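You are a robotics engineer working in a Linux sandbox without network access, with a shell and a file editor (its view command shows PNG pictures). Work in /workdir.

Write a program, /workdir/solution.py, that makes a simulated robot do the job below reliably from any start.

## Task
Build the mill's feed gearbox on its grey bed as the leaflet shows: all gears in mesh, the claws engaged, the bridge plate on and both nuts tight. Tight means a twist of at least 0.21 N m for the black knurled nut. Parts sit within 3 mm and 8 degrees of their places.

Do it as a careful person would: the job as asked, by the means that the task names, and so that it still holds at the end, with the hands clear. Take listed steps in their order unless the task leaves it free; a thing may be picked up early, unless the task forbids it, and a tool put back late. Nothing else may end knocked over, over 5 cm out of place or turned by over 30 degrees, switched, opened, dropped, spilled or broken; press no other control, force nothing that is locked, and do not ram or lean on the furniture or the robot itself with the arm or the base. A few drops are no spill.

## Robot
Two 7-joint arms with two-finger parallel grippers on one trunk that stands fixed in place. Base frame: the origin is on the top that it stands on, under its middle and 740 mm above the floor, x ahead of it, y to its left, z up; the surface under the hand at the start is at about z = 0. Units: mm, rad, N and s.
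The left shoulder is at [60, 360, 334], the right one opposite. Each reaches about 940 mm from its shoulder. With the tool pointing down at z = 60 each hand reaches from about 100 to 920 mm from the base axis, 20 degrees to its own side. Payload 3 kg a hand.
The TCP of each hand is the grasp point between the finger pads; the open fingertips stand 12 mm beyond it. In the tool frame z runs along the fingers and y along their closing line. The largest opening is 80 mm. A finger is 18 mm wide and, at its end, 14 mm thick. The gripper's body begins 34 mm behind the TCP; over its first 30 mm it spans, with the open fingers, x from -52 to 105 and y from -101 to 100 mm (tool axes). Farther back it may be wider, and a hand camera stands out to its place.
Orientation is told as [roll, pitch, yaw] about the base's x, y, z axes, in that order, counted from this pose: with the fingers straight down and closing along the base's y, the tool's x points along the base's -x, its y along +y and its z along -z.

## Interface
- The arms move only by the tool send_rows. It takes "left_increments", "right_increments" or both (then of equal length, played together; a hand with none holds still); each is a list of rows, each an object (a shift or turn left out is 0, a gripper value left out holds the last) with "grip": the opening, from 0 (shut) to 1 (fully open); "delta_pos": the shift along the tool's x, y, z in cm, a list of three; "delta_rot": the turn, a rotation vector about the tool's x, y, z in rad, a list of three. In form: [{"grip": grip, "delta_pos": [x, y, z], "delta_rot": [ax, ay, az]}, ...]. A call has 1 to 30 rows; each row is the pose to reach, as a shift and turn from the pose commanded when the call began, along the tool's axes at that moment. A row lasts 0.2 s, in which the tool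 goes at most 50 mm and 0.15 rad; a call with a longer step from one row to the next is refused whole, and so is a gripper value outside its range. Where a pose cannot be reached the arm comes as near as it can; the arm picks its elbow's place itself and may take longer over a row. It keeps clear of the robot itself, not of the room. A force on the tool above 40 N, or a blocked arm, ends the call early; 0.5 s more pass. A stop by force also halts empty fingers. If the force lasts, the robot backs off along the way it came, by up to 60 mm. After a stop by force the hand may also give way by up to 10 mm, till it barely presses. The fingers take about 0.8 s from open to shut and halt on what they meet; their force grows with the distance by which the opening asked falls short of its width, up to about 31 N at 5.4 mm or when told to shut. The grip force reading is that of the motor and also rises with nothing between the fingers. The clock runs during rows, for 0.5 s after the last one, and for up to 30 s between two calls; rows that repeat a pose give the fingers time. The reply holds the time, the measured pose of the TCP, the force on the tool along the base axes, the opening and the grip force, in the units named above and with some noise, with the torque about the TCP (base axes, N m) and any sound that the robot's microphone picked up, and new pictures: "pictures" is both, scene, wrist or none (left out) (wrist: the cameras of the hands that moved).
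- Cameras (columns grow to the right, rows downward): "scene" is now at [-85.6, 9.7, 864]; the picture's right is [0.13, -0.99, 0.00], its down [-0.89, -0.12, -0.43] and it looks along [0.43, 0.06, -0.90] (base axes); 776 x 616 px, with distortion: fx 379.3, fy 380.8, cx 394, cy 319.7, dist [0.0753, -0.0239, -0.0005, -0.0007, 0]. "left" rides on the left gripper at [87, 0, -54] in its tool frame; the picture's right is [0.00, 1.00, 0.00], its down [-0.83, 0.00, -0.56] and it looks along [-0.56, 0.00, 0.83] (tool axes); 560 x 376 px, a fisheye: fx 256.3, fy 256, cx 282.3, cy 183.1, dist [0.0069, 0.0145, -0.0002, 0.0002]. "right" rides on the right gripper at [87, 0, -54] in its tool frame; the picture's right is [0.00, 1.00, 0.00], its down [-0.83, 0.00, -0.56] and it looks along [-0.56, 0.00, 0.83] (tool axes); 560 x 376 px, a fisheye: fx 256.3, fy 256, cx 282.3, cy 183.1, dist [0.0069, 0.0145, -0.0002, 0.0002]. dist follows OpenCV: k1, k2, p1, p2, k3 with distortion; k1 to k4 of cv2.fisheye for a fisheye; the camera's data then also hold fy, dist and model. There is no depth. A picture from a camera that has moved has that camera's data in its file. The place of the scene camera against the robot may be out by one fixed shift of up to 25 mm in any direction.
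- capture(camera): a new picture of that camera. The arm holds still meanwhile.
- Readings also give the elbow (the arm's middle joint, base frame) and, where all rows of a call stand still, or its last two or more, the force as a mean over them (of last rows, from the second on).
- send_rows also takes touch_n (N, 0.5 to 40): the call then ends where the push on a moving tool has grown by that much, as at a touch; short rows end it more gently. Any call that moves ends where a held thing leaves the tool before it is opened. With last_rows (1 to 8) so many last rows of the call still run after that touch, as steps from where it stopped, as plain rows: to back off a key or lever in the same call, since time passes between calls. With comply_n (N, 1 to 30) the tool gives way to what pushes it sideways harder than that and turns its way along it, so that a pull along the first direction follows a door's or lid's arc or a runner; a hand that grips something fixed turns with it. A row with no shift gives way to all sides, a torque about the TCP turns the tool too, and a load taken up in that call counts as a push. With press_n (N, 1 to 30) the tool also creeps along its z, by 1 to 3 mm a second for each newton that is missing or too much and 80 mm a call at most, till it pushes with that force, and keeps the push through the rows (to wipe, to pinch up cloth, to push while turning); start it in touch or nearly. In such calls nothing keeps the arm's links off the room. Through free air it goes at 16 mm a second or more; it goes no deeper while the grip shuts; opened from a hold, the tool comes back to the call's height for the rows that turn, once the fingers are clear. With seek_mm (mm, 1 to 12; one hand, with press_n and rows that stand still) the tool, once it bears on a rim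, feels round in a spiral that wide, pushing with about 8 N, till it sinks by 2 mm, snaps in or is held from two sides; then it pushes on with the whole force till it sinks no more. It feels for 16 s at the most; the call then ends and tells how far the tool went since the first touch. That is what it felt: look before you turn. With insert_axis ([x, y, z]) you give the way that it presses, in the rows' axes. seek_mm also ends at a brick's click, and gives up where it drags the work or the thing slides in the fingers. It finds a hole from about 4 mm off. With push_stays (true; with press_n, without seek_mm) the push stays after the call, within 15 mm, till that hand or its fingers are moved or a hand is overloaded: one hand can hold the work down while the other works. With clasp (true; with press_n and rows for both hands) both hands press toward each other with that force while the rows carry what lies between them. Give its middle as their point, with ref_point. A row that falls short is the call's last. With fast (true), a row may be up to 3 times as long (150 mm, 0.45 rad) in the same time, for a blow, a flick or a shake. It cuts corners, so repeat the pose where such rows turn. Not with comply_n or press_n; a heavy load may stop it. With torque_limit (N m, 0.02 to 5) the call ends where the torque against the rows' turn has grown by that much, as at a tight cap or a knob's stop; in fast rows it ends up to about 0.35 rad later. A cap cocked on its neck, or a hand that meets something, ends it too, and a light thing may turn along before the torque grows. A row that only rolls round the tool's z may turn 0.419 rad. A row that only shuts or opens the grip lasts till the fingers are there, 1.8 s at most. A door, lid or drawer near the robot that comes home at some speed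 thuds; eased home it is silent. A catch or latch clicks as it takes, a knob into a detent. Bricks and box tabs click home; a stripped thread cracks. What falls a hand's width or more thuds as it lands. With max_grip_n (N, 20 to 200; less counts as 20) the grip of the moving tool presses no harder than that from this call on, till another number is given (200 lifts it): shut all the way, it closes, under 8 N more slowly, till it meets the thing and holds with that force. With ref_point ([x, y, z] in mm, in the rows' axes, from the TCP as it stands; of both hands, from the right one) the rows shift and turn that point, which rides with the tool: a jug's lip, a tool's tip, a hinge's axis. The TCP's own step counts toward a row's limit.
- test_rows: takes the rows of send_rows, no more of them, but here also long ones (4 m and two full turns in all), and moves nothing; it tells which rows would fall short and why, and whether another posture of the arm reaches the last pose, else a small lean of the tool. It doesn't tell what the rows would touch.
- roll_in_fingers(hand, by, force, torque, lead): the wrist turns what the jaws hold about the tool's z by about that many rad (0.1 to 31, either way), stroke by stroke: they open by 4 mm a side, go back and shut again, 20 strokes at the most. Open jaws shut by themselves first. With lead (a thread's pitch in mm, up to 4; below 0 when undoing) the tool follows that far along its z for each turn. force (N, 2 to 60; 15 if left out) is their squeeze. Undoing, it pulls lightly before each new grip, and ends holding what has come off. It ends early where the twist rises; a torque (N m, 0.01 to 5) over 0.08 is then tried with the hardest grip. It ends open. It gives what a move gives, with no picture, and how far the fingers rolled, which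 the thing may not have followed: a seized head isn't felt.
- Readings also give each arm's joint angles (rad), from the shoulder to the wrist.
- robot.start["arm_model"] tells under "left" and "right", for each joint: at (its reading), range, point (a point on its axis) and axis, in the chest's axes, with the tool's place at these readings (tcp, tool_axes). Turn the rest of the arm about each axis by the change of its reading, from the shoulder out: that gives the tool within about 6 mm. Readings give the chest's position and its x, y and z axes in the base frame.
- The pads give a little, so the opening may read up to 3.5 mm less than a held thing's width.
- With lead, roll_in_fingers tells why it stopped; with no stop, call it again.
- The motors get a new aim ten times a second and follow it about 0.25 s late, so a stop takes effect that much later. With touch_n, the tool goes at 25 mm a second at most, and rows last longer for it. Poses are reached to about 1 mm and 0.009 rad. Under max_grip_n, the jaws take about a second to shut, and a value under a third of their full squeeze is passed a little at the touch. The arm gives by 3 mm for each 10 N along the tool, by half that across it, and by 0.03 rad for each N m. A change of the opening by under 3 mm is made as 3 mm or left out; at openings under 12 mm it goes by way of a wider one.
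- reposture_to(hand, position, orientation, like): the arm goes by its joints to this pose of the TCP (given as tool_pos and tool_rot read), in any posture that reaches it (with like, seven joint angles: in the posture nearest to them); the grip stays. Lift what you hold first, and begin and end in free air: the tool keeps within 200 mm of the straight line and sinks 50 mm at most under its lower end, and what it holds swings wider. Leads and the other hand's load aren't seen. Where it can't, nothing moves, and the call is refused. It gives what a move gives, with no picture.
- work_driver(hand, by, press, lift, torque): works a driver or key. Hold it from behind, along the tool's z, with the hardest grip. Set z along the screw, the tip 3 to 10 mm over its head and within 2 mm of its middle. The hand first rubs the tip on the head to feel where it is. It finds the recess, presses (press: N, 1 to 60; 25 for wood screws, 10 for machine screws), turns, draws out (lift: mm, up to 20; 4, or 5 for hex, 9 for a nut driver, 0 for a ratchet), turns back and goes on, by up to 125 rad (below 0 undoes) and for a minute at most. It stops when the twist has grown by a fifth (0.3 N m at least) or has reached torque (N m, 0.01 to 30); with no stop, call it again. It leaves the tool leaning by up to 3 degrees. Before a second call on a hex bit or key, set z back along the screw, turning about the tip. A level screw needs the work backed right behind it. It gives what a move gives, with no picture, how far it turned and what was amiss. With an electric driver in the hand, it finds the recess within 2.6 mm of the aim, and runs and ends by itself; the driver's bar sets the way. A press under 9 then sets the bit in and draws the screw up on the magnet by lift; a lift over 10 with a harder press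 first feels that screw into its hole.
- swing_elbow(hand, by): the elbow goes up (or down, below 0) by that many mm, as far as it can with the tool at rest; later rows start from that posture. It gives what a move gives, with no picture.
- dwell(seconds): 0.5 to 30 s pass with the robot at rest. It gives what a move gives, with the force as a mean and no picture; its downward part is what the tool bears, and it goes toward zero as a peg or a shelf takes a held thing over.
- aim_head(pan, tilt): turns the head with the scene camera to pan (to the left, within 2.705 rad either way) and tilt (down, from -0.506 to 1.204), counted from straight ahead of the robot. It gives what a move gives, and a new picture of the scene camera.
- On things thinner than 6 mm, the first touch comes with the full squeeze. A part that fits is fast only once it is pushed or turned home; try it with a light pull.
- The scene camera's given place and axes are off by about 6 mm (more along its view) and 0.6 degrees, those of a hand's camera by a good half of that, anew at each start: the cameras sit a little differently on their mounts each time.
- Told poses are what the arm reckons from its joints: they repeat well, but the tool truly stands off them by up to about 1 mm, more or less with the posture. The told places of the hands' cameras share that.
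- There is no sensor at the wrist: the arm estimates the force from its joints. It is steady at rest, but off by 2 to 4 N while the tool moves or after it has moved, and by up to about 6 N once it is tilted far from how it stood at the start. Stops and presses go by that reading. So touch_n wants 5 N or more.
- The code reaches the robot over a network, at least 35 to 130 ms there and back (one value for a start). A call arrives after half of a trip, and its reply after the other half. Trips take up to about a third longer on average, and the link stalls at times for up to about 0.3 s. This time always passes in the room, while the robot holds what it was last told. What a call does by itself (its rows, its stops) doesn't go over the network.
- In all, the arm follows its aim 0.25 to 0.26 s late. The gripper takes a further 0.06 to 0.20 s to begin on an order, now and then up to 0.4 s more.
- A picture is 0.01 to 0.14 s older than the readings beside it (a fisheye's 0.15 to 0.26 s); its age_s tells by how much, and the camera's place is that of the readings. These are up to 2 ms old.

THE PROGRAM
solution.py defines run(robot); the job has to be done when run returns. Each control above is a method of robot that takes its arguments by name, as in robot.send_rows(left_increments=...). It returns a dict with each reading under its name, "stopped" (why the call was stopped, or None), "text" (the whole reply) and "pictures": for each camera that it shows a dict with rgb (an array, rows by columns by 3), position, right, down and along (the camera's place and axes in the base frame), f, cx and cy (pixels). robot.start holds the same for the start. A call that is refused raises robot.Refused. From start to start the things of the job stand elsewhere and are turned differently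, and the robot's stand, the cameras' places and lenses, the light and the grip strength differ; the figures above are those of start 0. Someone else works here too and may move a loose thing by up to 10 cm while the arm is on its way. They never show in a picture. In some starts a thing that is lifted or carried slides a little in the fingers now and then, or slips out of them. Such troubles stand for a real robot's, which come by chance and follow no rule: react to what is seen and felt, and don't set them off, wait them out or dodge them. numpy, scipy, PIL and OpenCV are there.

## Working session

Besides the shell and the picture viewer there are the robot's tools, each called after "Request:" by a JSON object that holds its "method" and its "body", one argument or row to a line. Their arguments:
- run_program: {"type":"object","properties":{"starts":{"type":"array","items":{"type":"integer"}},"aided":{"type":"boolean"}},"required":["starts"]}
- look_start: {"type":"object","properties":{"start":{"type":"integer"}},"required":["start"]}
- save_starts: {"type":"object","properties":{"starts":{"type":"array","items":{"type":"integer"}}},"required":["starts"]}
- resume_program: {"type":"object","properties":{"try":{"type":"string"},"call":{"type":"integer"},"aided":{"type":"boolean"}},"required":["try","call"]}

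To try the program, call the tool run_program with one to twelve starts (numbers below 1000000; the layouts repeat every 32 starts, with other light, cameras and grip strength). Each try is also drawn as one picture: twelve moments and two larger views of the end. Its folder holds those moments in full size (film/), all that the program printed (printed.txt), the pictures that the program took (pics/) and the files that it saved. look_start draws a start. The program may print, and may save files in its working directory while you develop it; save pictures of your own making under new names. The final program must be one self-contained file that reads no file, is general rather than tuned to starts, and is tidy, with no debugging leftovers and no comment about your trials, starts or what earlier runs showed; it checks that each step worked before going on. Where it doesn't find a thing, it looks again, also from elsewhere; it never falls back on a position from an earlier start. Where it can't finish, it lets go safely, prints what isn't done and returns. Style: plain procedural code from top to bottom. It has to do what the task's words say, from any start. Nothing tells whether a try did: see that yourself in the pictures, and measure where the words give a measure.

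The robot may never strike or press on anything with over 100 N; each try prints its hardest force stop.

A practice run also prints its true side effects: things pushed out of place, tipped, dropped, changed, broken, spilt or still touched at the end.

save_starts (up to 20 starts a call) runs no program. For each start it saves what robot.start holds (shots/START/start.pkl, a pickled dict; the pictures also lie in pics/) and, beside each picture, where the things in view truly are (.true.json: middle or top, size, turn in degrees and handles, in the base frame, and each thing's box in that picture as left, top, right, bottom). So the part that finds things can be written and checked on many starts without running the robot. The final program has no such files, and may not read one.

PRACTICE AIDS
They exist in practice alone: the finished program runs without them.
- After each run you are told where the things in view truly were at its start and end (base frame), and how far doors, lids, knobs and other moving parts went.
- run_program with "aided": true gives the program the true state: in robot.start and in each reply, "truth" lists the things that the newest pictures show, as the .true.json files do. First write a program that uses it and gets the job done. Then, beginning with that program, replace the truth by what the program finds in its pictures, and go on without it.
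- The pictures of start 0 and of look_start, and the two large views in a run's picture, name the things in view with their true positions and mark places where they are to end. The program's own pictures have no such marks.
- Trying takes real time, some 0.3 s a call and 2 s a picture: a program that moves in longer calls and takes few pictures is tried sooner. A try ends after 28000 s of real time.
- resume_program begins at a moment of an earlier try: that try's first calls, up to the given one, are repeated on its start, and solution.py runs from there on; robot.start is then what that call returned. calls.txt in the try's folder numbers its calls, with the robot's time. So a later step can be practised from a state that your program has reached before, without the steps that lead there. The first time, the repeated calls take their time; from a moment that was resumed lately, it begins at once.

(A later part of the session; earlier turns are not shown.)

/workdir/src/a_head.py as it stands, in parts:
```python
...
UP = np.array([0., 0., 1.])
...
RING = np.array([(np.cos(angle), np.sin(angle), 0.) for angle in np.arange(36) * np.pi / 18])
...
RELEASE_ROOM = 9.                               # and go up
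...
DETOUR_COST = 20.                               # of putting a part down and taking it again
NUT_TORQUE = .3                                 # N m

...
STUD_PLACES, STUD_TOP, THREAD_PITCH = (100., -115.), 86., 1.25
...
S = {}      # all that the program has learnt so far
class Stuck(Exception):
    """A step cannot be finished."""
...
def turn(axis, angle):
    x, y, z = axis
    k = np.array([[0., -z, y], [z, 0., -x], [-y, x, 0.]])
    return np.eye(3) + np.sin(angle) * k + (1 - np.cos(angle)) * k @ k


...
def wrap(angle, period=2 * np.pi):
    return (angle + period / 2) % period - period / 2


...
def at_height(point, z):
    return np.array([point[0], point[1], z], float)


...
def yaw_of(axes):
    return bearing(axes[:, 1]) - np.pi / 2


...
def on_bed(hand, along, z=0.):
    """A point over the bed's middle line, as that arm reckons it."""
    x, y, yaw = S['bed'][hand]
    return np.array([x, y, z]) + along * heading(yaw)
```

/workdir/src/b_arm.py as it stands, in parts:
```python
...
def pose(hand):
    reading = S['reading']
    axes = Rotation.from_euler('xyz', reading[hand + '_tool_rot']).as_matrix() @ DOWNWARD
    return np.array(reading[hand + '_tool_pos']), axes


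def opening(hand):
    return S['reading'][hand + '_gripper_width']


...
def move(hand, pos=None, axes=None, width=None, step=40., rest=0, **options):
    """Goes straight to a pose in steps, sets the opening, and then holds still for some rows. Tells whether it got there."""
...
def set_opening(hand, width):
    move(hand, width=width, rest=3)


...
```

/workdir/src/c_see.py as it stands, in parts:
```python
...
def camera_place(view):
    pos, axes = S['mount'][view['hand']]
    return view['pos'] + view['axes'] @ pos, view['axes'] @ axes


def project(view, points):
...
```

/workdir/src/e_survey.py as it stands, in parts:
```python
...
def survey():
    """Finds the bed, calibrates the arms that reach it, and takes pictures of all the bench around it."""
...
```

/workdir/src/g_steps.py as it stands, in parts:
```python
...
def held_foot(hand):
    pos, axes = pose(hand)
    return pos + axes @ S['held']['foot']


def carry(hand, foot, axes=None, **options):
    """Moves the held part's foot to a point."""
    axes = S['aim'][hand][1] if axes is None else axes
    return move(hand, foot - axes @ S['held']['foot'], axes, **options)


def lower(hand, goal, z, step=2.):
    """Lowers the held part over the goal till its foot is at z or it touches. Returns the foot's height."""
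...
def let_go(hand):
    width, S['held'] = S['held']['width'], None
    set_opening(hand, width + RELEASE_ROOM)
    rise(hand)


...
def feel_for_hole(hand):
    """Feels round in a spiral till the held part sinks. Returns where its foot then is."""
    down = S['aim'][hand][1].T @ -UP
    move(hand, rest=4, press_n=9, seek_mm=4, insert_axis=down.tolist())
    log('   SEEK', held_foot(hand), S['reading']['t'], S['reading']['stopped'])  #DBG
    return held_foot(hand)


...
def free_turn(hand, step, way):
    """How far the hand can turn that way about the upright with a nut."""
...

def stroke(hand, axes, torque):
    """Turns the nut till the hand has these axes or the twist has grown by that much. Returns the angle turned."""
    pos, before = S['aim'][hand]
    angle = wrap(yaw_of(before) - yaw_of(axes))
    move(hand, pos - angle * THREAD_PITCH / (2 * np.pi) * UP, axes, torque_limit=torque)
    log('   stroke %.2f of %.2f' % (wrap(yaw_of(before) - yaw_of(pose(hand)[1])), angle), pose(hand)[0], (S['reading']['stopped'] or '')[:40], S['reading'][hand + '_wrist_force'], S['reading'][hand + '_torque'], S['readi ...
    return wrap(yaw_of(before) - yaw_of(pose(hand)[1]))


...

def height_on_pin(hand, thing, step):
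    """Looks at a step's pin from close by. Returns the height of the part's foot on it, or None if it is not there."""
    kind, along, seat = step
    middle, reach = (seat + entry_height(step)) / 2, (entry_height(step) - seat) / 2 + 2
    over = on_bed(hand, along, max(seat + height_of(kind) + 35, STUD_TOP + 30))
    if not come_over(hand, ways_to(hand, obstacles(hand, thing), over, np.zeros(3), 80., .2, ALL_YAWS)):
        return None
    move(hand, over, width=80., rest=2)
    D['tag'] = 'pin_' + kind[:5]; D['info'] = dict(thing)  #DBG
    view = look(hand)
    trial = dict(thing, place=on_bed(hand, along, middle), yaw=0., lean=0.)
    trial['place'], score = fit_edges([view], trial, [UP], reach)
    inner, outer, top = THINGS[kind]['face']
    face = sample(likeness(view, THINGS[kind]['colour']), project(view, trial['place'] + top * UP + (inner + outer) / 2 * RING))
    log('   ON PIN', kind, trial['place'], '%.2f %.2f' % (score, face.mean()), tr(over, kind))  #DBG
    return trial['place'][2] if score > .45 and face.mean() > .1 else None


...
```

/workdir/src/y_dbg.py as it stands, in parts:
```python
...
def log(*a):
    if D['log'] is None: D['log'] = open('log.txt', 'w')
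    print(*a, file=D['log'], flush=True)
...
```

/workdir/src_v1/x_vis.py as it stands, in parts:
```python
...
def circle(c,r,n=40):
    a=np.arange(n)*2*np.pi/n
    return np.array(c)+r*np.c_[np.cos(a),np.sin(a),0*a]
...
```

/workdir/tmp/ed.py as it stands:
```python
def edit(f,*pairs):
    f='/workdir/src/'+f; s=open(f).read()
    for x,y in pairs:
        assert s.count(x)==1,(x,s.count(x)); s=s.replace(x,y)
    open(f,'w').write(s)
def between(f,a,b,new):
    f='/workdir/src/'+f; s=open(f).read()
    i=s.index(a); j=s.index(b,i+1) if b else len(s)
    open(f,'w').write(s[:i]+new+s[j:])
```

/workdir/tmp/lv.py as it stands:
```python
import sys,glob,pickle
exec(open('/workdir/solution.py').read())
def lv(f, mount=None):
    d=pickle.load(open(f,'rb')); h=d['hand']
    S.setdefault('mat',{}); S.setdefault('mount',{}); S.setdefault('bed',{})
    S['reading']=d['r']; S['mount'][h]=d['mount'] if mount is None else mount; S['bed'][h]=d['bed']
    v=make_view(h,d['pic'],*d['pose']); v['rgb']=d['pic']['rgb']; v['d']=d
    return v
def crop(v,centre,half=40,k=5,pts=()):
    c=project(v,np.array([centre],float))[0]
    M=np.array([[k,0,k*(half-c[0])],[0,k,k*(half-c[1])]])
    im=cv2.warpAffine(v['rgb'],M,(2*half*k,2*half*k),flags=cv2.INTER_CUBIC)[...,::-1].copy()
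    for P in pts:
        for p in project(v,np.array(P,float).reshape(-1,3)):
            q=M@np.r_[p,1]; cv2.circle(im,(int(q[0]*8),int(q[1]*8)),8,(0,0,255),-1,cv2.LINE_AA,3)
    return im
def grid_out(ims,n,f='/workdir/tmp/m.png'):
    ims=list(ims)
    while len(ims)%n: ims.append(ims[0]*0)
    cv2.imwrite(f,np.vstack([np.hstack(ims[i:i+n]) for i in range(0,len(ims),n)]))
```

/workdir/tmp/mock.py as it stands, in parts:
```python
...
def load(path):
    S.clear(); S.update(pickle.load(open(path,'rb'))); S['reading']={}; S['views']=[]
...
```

```bash
cd /workdir && grep -vE "try lean|stroke 3.0|stroke 2.99" runs/041_start99/log.txt | cut -c1-400
```

```text
('nut', 100.0, 78.0) right (0.0, 0.0, 0.0, 43.0, 0) [ 338.   -138.49    0.  ] lean 0.00 cost 14.2 True t 751.6
   fit nut [ 339.2  -139.69    0.  ] moved [ 1.2 -1.2  0. ] 0.00 score 0.91 truth 1.4
   grip right width 29.2 [0.2  0.09 0.3 ]
   down [ 0.13 -0.15 85.5 ] stopped in row 14  [1.3, -1.9, 0.4]
   pull True [0. 0. 0.] [-0.3, -0.3, 0.4]
STEP 1.4 hand 80.6 nut 81.0 [0.16, 0.02, -0.27] [-4.5, -4.2, 0.0] 29.6
STEP 1.5 hand 74.9 nut 75.0 [0.19, -0.13, -0.26] [-4.3, -4.2, -0.3] 29.6
STEP 1.6 hand 69.3 nut 69.0 [0.12, -0.22, -0.29] [-4.9, -3.9, 0.8] 29.6
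STEP 1.7 hand 63.3 nut 63.0 [-0.04, -0.38, -0.19] [-6.4, -3.0, 1.2] 29.6
STEP 1.8 hand 57.7 nut 58.0 [0.11, -0.29, -0.24] [-5.5, -3.6, 0.6] 29.6
STEP 1.9 hand 52.0 nut 53.0 [0.28, -0.14, -0.18] [-4.1, -5.3, 0.8] 29.6
STEP 2.0 hand 46.4 nut 51.0 [0.29, -0.01, -0.23] [-3.3, -2.4, 1.6] 29.6
STEP 2.1 hand 40.4 nut 51.0 [0.2, -0.18, -0.26] [-2.1, 1.5, 0.5] 29.2
STEP 2.2 hand 35.0 nut 50.0 [0.14, -0.02, -0.21] [-5.7, 0.3, -0.1] 28.6
STEP 2.3 hand 29.3 nut 44.0 [0.07, -0.04, -0.2] [-4.1, 0.6, 0.8] 28.6
STEP 2.4 hand 23.5 nut 39.0 [-0.14, -0.09, -0.04] [-4.5, -0.4, 2.2] 28.6
STEP 2.5 hand 18.0 nut 38.0 [0.14, -0.13, -0.18] [0.8, -1.0, 0.7] 29.2
STEP 2.6 hand 12.1 nut 38.0 [0.03, -0.01, -0.15] [-1.1, -2.6, 2.8] 29.6
STEP 2.7 hand 6.4 nut 38.0 [0.06, -0.14, -0.23] [-1.5, -3.6, 4.1] 29.6
STEP 2.8 hand 0.2 nut 38.0 [0.09, -0.03, -0.17] [-1.5, -1.4, 1.3] 29.2
STEP 2.9 hand -5.6 nut 38.0 [0.33, 0.0, -0.22] [-0.5, -2.9, 2.1] 28.9
LONG 37.0 [0.06, -0.11, -0.22]
LONG 36.0 [-0.02, -0.26, -0.1]
LONG 35.0 [-0.02, -0.15, -0.07]
ROLL None 2.007 2 35.0
t: 1059.6
left_tool_pos: [144.1, 852.8, 379.5]
left_tool_rot: [0.0, -0.002, 1.4]
left_wrist_force: [1.8, -0.9, -1.6]
left_mean force: [1.94, -0.79, -1.53]
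left_torque: [0.13, 0.34, -0.16]
left_gripper_width: 77.5
left_grasp_force: 0.0
left_joint angles: [-1.319, -0.178, -0.077, 2.147, -0.016, 1.169, 0.01]
left_elbow: [60.1, 386.0, 659.9]
right_tool_pos: [267.6, 57.8, 95.1]
right_tool_rot: [0.0, -0.005, -0.691]
right_wrist_force: [-1.6, -1.6, -0.1]
right_mean force: [-1.97, -1.48, -0.02]
right_torque: [0.16, -0.19, -0.2]
right_gripper_width: 44.9
right_grasp_force: 0.1
right_joint angles: [1.10
('nut', -115.0, 78.0) right (0.35, 0.0, 0.0, 43.0, -7) [ 344.   -432.49    0.  ] lean 0.00 cost 11.7 True t 1063.2
   fit nut [ 344.3  -433.29    0.  ] moved [ 0.3 -0.8  0. ] 0.00 score 0.79 truth 1.3
   grip right width 29.6 [0.3  0.09 0.14]
   down [-0.01 -0.43 85.8 ] stopped in row 12  [-2.5, -1.1, 1.0]
   pull True [0. 0. 0.] [-0.9, -0.4, 1.5]
STEP 1.4 hand 80.8 nut -136.0 [0.06, -0.19, -0.19] [-1.1, -0.9, 0.4] 29.2
STEP 1.5 hand 75.0 nut -141.0 [-0.01, -0.04, -0.2] [-1.3, 0.8, 0.8] 29.2
STEP 1.6 hand 69.5 nut -147.0 [-0.07, 0.0, -0.15] [-1.6, 0.3, -0.4] 29.2
STEP 1.7 hand 63.6 nut -153.0 [-0.09, 0.14, -0.2] [3.6, 0.1, 0.1] 29.2
STEP 1.8 hand 57.9 nut -158.0 [0.03, -0.06, -0.15] [2.9, -0.7, 0.7] 29.2
STEP 1.9 hand 52.3 nut -164.0 [0.09, -0.11, -0.16] [2.5, -1.8, 0.5] 29.2
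STEP 2.0 hand 46.6 nut -170.0 [0.08, 0.03, -0.14] [5.1, -3.6, 1.4] 29.2
STEP 2.1 hand 40.9 nut -174.0 [-0.03, 0.05, -0.17] [4.1, -3.3, -0.5] 29.2
STEP 2.2 hand 35.2 nut -174.0 [-0.02, 0.06, -0.08] [0.0, -2.3, -1.1] 29.6
STEP 2.3 hand 29.2 nut -174.0 [0.11, 0.08, -0.09] [2.0, -3.4, -0.8] 29.2
STEP 2.4 hand 23.3 nut -174.0 [0.06, 0.0, -0.25] [4.8, -3.9, 0.2] 28.9
STEP 2.5 hand 18.1 nut -176.0 [0.1, -0.05, -0.12] [2.5, -7.1, 1.0] 28.6
STEP 2.6 hand 12.4 nut 180.0 [0.06, -0.04, 0.24] [1.5, -4.6, 1.3] 28.9
STEP 2.7 hand 6.4 nut 180.0 [-0.07, -0.07, -0.09] [3.3, -7.0, -0.3] 29.2
STEP 2.8 hand 1.0 nut 179.0 [0.0, -0.1, -0.2] [0.2, -4.8, 0.6] 29.6
STEP 2.9 hand -5.1 nut 179.0 [0.06, -0.16, 0.06] [-1.6, -1.8, 0.6] 29.2
LONG 178.0 [0.14, -0.06, -0.26]
LONG 178.0 [-0.13, -0.02, -0.38]
LONG 177.0 [0.17, -0.12, -0.24]
```

```bash
cd /workdir
cat > tmp/e1.py <<'E'
exec(open('/workdir/tmp/ed.py').read())
between('g_steps.py','def stroke(','def height_on_pin','''def stroke(hand, axes):
    """Turns the nut till the hand has these axes, following the thread down."""
    pos, before = S['aim'][hand]
    move(hand, pos - wrap(yaw_of(before) - yaw_of(axes)) * THREAD_PITCH / (2 * np.pi) * UP, axes)
    log('   stroke %.2f' % wrap(yaw_of(before) - yaw_of(pose(hand)[1])), pose(hand)[0], (S['reading']['stopped'] or '')[:40], S['reading'][hand + '_wrist_force'], S['reading'][hand + '_torque'], S['reading'][hand + '_grasp_force'])  #DBG


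def start_nut(hand, step, first, last):
    """Sets the held nut on its stud, turns it once and pulls lightly to feel whether the thread has caught."""
    goal = on_bed(hand, step[1], STUD_TOP + 10)
    for _ in range(4):
        carry(hand, goal)
        carry(hand, goal, first)
        if lower(hand, goal, STUD_TOP - 4, 1.) > STUD_TOP + 1:
            goal = at_height(feel_for_hole(hand), goal[2])
        stroke(hand, last)
        pos = pose(hand)[0]
        caught = not move(hand, pos + 6 * UP, step=.7, touch_n=10)
        log('   pull', caught, pose(hand)[0] - pos, S['reading'][hand + '_wrist_force'])  #DBG
        if caught:
            move(hand, pos)
            return True
    return False


def tighten(hand, sweep):
    """Turns on in small steps, and counts how often the fingers are forced apart over a corner of the knurl.
    A free nut follows them; only a tight one makes them slip, at a twist of 0.3 to 0.5 N m."""
    slips, narrowest, (pos, first) = 0, opening(hand), S['aim'][hand]
    widths = []  #DBG
    for angle in np.arange(.09, sweep, .09):
        move(hand, pos, turn(UP, -angle) @ first)
        widths.append(opening(hand))  #DBG
        if opening(hand) > narrowest + .5:
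            slips, narrowest = slips + 1, opening(hand)
        narrowest = min(narrowest, opening(hand))
    log('   tighten', slips, widths)  #DBG
    return slips


def screw_on(hand, step):
    """Runs the held nut down, stroke by stroke, and tightens it. Tells whether its thread caught."""
    _, along, seat = step
    held = S['held']
    carry(hand, on_bed(hand, along, STUD_TOP + 10))
    first, last = (turn(UP, free_turn(hand, step, way)) @ S['aim'][hand][1] for way in (1, -1))
    sweep = wrap(yaw_of(first) - yaw_of(last))
    if sweep < .7 or not start_nut(hand, step, first, last):
        return False
    place, slips = held_foot(hand), 0
    for turned in np.arange(sweep, 60., sweep):
        z = STUD_TOP - 1 - turned * THREAD_PITCH / (2 * np.pi)
        set_opening(hand, held['width'] + RELEASE_ROOM)
        move(hand, at_height(place, max(z, seat)) - first @ held['foot'], first)
        move(hand, width=0., rest=4, max_grip_n=NUT_GRIP)
        if z > seat + .3:
            stroke(hand, last)
        else:
            slips += tighten(hand, sweep)
        if slips >= 4:
            log('   turned %.1f' % turned, slips)  #DBG
            return move(hand, rest=1, max_grip_n=200) or True
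    let_go(hand)
    raise Stuck('the nut does not get tight')


''')
edit('a_head.py',("NUT_TORQUE = .3                                 # N m","NUT_GRIP = 30.                                  # which limits the twist on a nut"))
E
python3 tmp/e1.py; sed -n "/^('nut', -115/,\$p" runs/040_start104/log.txt | cut -c1-170 | head -24;  ls runs/040_start104/*nut*
```

```text
('nut', -115.0, 78.0) right (0.35, 0.0, 0.0, 43.0, -7) [96.    9.38  0.  ] lean 0.00 cost 9.1 True t 969.9
   fit nut [92.1   4.48  0.  ] moved [-3.9 -4.9  0. ] 0.00 score 0.26 truth 5.4
      try lean 0.00 yaw 0.00 floor 0 [97.8   3.18  8.5 ] filled 0.34 [0.82 0.21] [ 0.43 -0.08] spread 4.9 => 0.44
      try lean 1.57 yaw 2.88 floor 0 [102.5    0.78  14.6 ] filled 0.34 [0.46 0.21] [ 0.19 -0.09] spread 8.0 => 0.27
      try lean 3.14 yaw 0.00 floor 0 [95.7   2.98  8.5 ] filled 0.35 [0.5 0.2] [ 0.26 -0.13] spread 5.8 => 0.33
      try lean 1.57 yaw 3.40 floor 0 [96.7   1.88 14.6 ] filled 0.34 [0.47 0.21] [ 0.21 -0.09] spread 7.4 => 0.29
   CANDIDATE nut [96.    9.38  0.  ] 0.44 [97.8   3.18  8.5 ] lean 0.00 yaw 0.00 truly [([95.0, 9.0, 9.0], 0)]
   test_rows right [-42.82  38.03 260.  ] row 1 (row 1: the arm would meet the robot's body; short by 82.0 mm and 0.192 rad; no clear posture reaches th
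      try lean 0.00 yaw 0.00 floor 0 [92.1   4.07  8.5 ] filled 0.33 [0.82 0.21] [ 0.43 -0.07] spread 3.8 => 0.46
      try lean 1.57 yaw 2.88 floor 0 [95.1   1.07 14.6 ] filled 0.34 [0.46 0.23] [ 0.2  -0.08] spread 7.1 => 0.30
      try lean 3.14 yaw 0.00 floor 0 [88.3   4.17  8.5 ] filled 0.34 [0.5 0.2] [ 0.26 -0.13] spread 5.7 => 0.32
      try lean 1.57 yaw 3.14 floor 0 [97.8   3.87 14.6 ] filled 0.35 [0.47 0.22] [ 0.21 -0.08] spread 6.4 => 0.32
   CANDIDATE nut [96.    8.17  0.  ] 0.46 [92.1   4.07  8.5 ] lean 0.00 yaw 0.00 truly [([95.0, 9.0, 9.0], 0)]
      try lean 0.00 yaw 0.00 floor 10 [270.    74.77  18.5 ] filled 0.19 [0.3  0.26] [-0.   -0.03] spread 9.3 => 0.03
      try lean 1.57 yaw 0.26 floor 10 [269.2   60.37  24.6 ] filled 0.24 [0.43 0.54] [0.19 0.24] spread 22.7 => 0.11
      try lean 3.14 yaw 0.00 floor 10 [271.1   90.37  18.5 ] filled 0.19 [0.34 0.32] [0.05 0.02] spread 2.9 => 0.18
      try lean 1.57 yaw 3.40 floor 10 [271.5   89.57  24.6 ] filled 0.23 [0.39 0.4 ] [0.1  0.13] spread 7.2 => 0.24
      try lean 0.00 yaw 0.00 floor 20 [274.    70.77  28.5 ] filled 0.14 [0.29 0.32] [-0.01  0.01] spread 10.4 => -0.02
      try lean 1.57 yaw 0.26 floor 20 [269.7   64.37  34.6 ] filled 0.23 [0.37 0.58] [0.09 0.28] spread 15.8 => 0.18
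      try lean 3.14 yaw 0.00 floor 20 [268.7   75.07  28.5 ] filled 0.17 [0.34 0.3 ] [0.05 0.  ] spread 6.7 => 0.09
      try lean 1.57 yaw 3.14 floor 20 [273.7   60.17  34.6 ] filled 0.20 [0.47 0.45] [0.24 0.22] spread 16.4 => 0.19
      try lean 0.00 yaw 0.00 floor 78 [270.3   86.17  86.5 ] filled 0.05 [0.41 0.4 ] [0.1  0.08] spread 8.7 => 0.01
      try lean 1.57 yaw 2.88 floor 78 [274.7   92.97  92.6 ] filled 0.07 [0.35 0.47] [0.06 0.17] spread 7.6 => 0.07
      try lean 3.14 yaw 0.00 floor 78 [277.   113.27  86.5 ] filled 0.07 [0.3 0.3] [-0.01  0.  ] spread 9.8 => -0.08
runs/040_start104/v058_high_nut.pkl
runs/040_start104/v059_low_nut.pkl
runs/040_start104/v060_high_nut.pkl
runs/040_start104/v061_low_nut.pkl
runs/040_start104/v062_close_nut.pkl
runs/040_start104/v063_close_nut.pkl
runs/040_start104/v064_search_nut.pkl
runs/040_start104/v065_search_nut.pkl
runs/040_start104/v066_close_nut.pkl
runs/040_start104/v067_close_nut.pkl
runs/040_start104/v068_close_nut.pkl
runs/040_start104/v069_close_nut.pkl
runs/040_start104/v070_search_nut.pkl
runs/040_start104/v071_search_nut.pkl
runs/040_start104/v072_search_nut.pkl
runs/040_start104/v073_search_nut.pkl
runs/040_start104/v074_search_nut.pkl
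runs/040_start104/v075_search_nut.pkl
runs/040_start104/v076_search_nut.pkl
runs/040_start104/v077_search_nut.pkl
runs/040_start104/v078_search_nut.pkl
runs/040_start104/v079_search_nut.pkl
runs/040_start104/v080_search_nut.pkl
runs/040_start104/v081_search_nut.pkl
runs/040_start104/v082_search_nut.pkl
runs/040_start104/v083_search_nut.pkl
runs/040_start104/v084_close_nut.pkl
runs/040_start104/v085_close_nut.pkl
runs/040_start104/v086_close_nut.pkl
runs/040_start104/v087_close_nut.pkl
runs/040_start104/v088_close_nut.pkl
runs/040_start104/v089_close_nut.pkl
runs/040_start104/v090_search_nut.pkl
runs/040_start104/v091_search_nut.pkl
runs/040_start104/v092_search_nut.pkl
runs/040_start104/v093_search_nut.pkl
runs/040_start104/v094_search_nut.pkl
runs/040_start104/v095_search_nut.pkl
runs/040_start104/v096_search_nut.pkl
runs/040_start104/v097_search_nut.pkl
runs/040_start104/v098_search_nut.pkl
runs/040_start104/v099_search_nut.pkl
runs/040_start104/v100_search_nut.pkl
runs/040_start104/v101_search_nut.pkl
runs/040_start104/v102_search_nut.pkl
runs/040_start104/v103_search_nut.pkl
runs/040_start104/v104_close_nut.pkl
runs/040_start104/v105_close_nut.pkl
runs/040_start104/v106_close_nut.pkl
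runs/040_start104/v107_close_nut.pkl
runs/040_start104/v108_close_nut.pkl
runs/040_start104/v109_close_nut.pkl
```

```bash
cd /workdir && cat > tmp/t.py <<'E'
exec(open('/workdir/tmp/lv.py').read())
ims=[]
for n in ('v060_high_nut','v061_low_nut','v062_close_nut','v063_close_nut'):
    v=lv('/workdir/runs/040_start104/%s.pkl'%n); print(v['pos'],yaw_of(v['axes']),camera_place(v)[0])
    im=v['rgb'][...,::-1].copy()
    for p in project(v,np.array([95,9,17.])+14*RING[::3]): cv2.circle(im,np.int32(p),1,(0,0,255),-1)
    ims.append(im)
grid_out(ims,2)
E
python3 tmp/t.py
```

```text
[ 96.4   8.5 164.8] 0.7850258775081 [ 51.62 -33.03 241.95]
[95.7  9.3 62.1] 0.7853678394958878 [ 50.88 -32.19 139.25]
[ 96.2   9.  104.9] -3.407185307179587 [176.56 -14.99 156.37]
[ 96.1   9.4 105. ] 0.5200059999990003 [ 22.5  -30.25 156.88]
```

View /workdir/tmp/m.png

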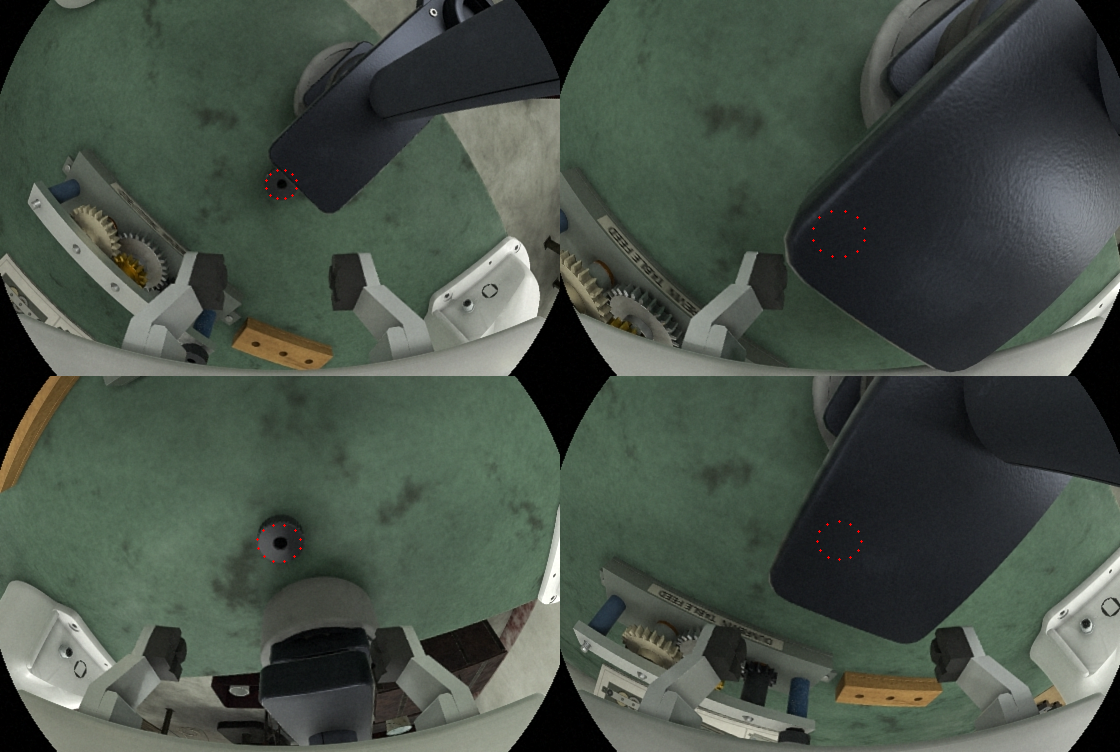

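```bash
cd /workdir && cat > tmp/t.py <<'E'
exec(open('/workdir/tmp/lv.py').read())
V=[lv('/workdir/runs/040_start104/%s.pkl'%n) for n in ('v060_high_nut','v061_low_nut','v063_close_nut')]
for px in ([(270,157),(227,243),(212,214)],[(330,212),(390,372),(352,267)]):
    r=least_squares(lambda p:np.ravel([project(v,p[None])[0]-q for v,q in zip(V,px)]),[60,0,100.]); print(r.x,r.fun)
print(pickle.load(open('/workdir/runs/040_start104/survey.state','rb'))['chest'])
E
python3 tmp/t.py; for s in 108 111; do echo == $s; tail -22 runs/040_start$s/log.txt | grep -v "try lean"| cut -c1-220; done
```

```text
[ 70.13 -24.9  105.54] [-0.96 -4.24 -0.22  3.56 -0.2  -4.44]
[ 70.92  23.82 106.27] [-1.18  2.14  1.59 -0.93 -1.56  0.35]
[  0.1   0.1 334. ]
== 108
SAVE step6 t 417.9
('black gear', 52.5, 24.0) right (0.0, 0.0, 0.0, 38.0, 0) [398.   -74.85   0.  ] lean 0.00 cost 3.8 True t 417.9
   fit black gear [397.5  -75.75   0.  ] moved [-0.5 -0.9  0. ] 0.00 score 0.74 truth 0.9
   grip right width 24.2 [-0.2  -0.35  0.  ]
   down [-0.13  0.42 23.8 ]  [-0.1, 0.3, 3.0]
SAVE step7 t 455.8
('steel gear', 0.0, 24.0) right (0.0, 0.0, 0.0, 41.0, 0) [276.     9.15   0.  ] lean 0.00 cost 6.7 True t 455.8
   fit steel gear [276.2    8.95   0.  ] moved [ 0.2 -0.2  0. ] 0.00 score 0.65 truth 1.1
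   grip right width 27.6 [ 0.4  -0.15 -0.  ]
   down [ 0.45 -0.73 32.1 ] stopped in row 5 ( [-1.3, -1.6, -1.1]
   STOP send_rows stopped in row 5 (right hand): it sank and bears again, or is held from two sides; the commanded pose is now the measured one [array([266.8, 256.2,  48.5]), array([145.5, 852.7, 380.1])]
   SEEK [266.57 256.24  23.8 ] 489.3 stopped in row 5 (right hand): it sank and bears again, or is held from two sides; the commanded pose is now the measured one
   down [ 0.04  0.02 23.9 ]  [-1.6, -1.7, 1.1]
SAVE step8 t 493.9
== 111
   way not clear [131.5 774.3 279.8] [349.92 250.62 194.95] [ 99.  99.  92.  55.  39.  26.  13.  -2. -15. -19. -13. -21. -19. -26.  -6.  18.  99.  99.  99.  99.  99.  99.  99.  99.  99.]
   way not clear [131.5 774.3 279.8] [350.06 251.03 194.96] [ 99.  99.  99.  60.  50.  37.  26.  14.  -3.  -7. -13. -15. -13. -27. -16.  -1.  62.  99.  99.  99.  99.  99.  99.  99.  99.]
   way not clear [131.5 774.3 279.8] [350.06 251.03 194.96] [ 99.  99.  99.  60.  50.  37.  26.  14.  -3.  -7. -13. -15. -13. -27. -16.  -1.  62.  99.  99.  99.  99.  99.  99.  99.  99.]
   way not clear [131.5 774.3 279.8] [350.06 251.03 194.96] [ 99.  99.  99.  60.  50.  37.  26.  14.  -3.  -7. -13. -15. -13. -27. -16.  -1.  62.  99.  99.  99.  99.  99.  99.  99.  99.]
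   way not clear [131.5 774.3 279.8] [453.21 212.18 279.81] [99. 99. 99. 90. 64. 56. 49. 32. 23.  9.  9. 12.  9.  9. 10. 30. 49. 99. 99. 99. 99. 99. 99. 99. 99.]
   way not clear [131.5 774.3 279.8] [350.06 251.03 194.96] [ 99.  99.  99.  60.  50.  37.  26.  14.  -3.  -7. -13. -15. -13. -27. -16.  -1.  62.  99.  99.  99.  99.  99.  99.  99.  99.]
   way not clear [131.5 774.3 279.8] [452.98 212.32 279.98] [99. 99. 99. 99. 99. 64. 47. 33. 21.  6. -2. 12.  7. -2.  8. 15. 18. 58. 50. 36. 24. 21. 27. 26. 41.]
   way not clear [131.5 774.3 279.8] [350.06 251.03 194.96] [ 99.  99.  99.  60.  50.  37.  26.  14.  -3.  -7. -13. -15. -13. -27. -16.  -1.  62.  99.  99.  99.  99.  99.  99.  99.  99.]
   way not clear [131.5 774.3 279.8] [349.91 250.52 194.93] [ 99.  99.  89.  52.  33.  19.   6. -11. -17. -22. -17. -17. -25. -14.   7.  99.  99.  99.  99.  99.  99.  99.  99.  99.  99.]
   way not clear [131.5 774.3 279.8] [349.91 250.52 194.93] [ 99.  99.  89.  52.  33.  19.   6. -11. -17. -22. -17. -17. -25. -14.   7.  99.  99.  99.  99.  99.  99.  99.  99.  99.  99.]
   way not clear [131.5 774.3 279.8] [349.91 250.52 194.93] [ 99.  99.  89.  52.  33.  19.   6. -11. -17. -22. -17. -17. -25. -14.   7.  99.  99.  99.  99.  99.  99.  99.  99.  99.  99.]
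   way not clear [131.5 774.3 279.8] [452.9  211.36 279.81] [99. 99. 99. 90. 64. 56. 49. 32. 22.  9.  9. 12.  9.  9. 10. 30. 49. 99. 99. 99. 99. 99. 99. 99. 99.]
   way not clear [131.5 774.3 279.8] [349.91 250.52 194.93] [ 99.  99.  89.  52.  33.  19.   6. -11. -17. -22. -17. -17. -25. -14.   7.  99.  99.  99.  99.  99.  99.  99.  99.  99.  99.]
   way not clear [131.5 774.3 279.8] [452.75 211.59 279.98] [99. 99. 99. 75. 56. 50. 36. 20.  8. -3.  3.  4.  1. -7. -2.  5. 34. 49. 43. 34. 38. 47. 53. 99. 99.]
   way not clear [131.5 774.3 279.8] [349.91 250.52 194.93] [ 99.  99.  89.  52.  33.  19.   6. -11. -17. -22. -17. -17. -25. -14.   7.  99.  99.  99.  99.  99.  99.  99.  99.  99.  99.]
   way not clear [131.5 774.3 279.8] [350.32 251.7  194.95] [ 99.  99.  99.  68.  56.  36.  26.  16.   4.  -7. -11. -15. -17. -16. -24.  -5.  13.  58.  99.  99.  99.  99.  99.  99.  99.]
   way not clear [131.5 774.3 279.8] [350.32 251.7  194.95] [ 99.  99.  99.  68.  56.  36.  26.  16.   4.  -7. -11. -15. -17. -16. -24.  -5.  13.  58.  99.  99.  99.  99.  99.  99.  99.]
   way not clear [131.5 774.3 279.8] [350.32 251.7  194.95] [ 99.  99.  99.  68.  56.  36.  26.  16.   4.  -7. -11. -15. -17. -16. -24.  -5.  13.  58.  99.  99.  99.  99.  99.  99.  99.]
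   way not clear [131.5 774.3 279.8] [453.58 213.15 279.81] [99. 99. 99. 90. 64. 56. 49. 32. 23.  9.  9. 12.  9.  9. 10. 29. 48. 99. 99. 99. 99. 99. 99. 99. 99.]
   way not clear [131.5 774.3 279.8] [350.32 251.7  194.95] [ 99.  99.  99.  68.  56.  36.  26.  16.   4.  -7. -11. -15. -17. -16. -24.  -5.  13.  58.  99.  99.  99.  99.  99.  99.  99.]
   way not clear [131.5 774.3 279.8] [453.32 213.24 279.91] [99. 99. 99. 92. 74. 60. 52. 36. 22.  9. -5.  4.  5. -5.  7. 13. 15. 41. 31. 33. 37. 36. 31. 35. 40.]
   way not clear [131.5 774.3 279.8] [350.32 251.7  194.95] [ 99.  99.  99.  68.  56.  36.  26.  16.   4.  -7. -11. -15. -17. -16. -24.  -5.  13.  58.  99.  99.  99.  99.  99.  99.  99.]
```

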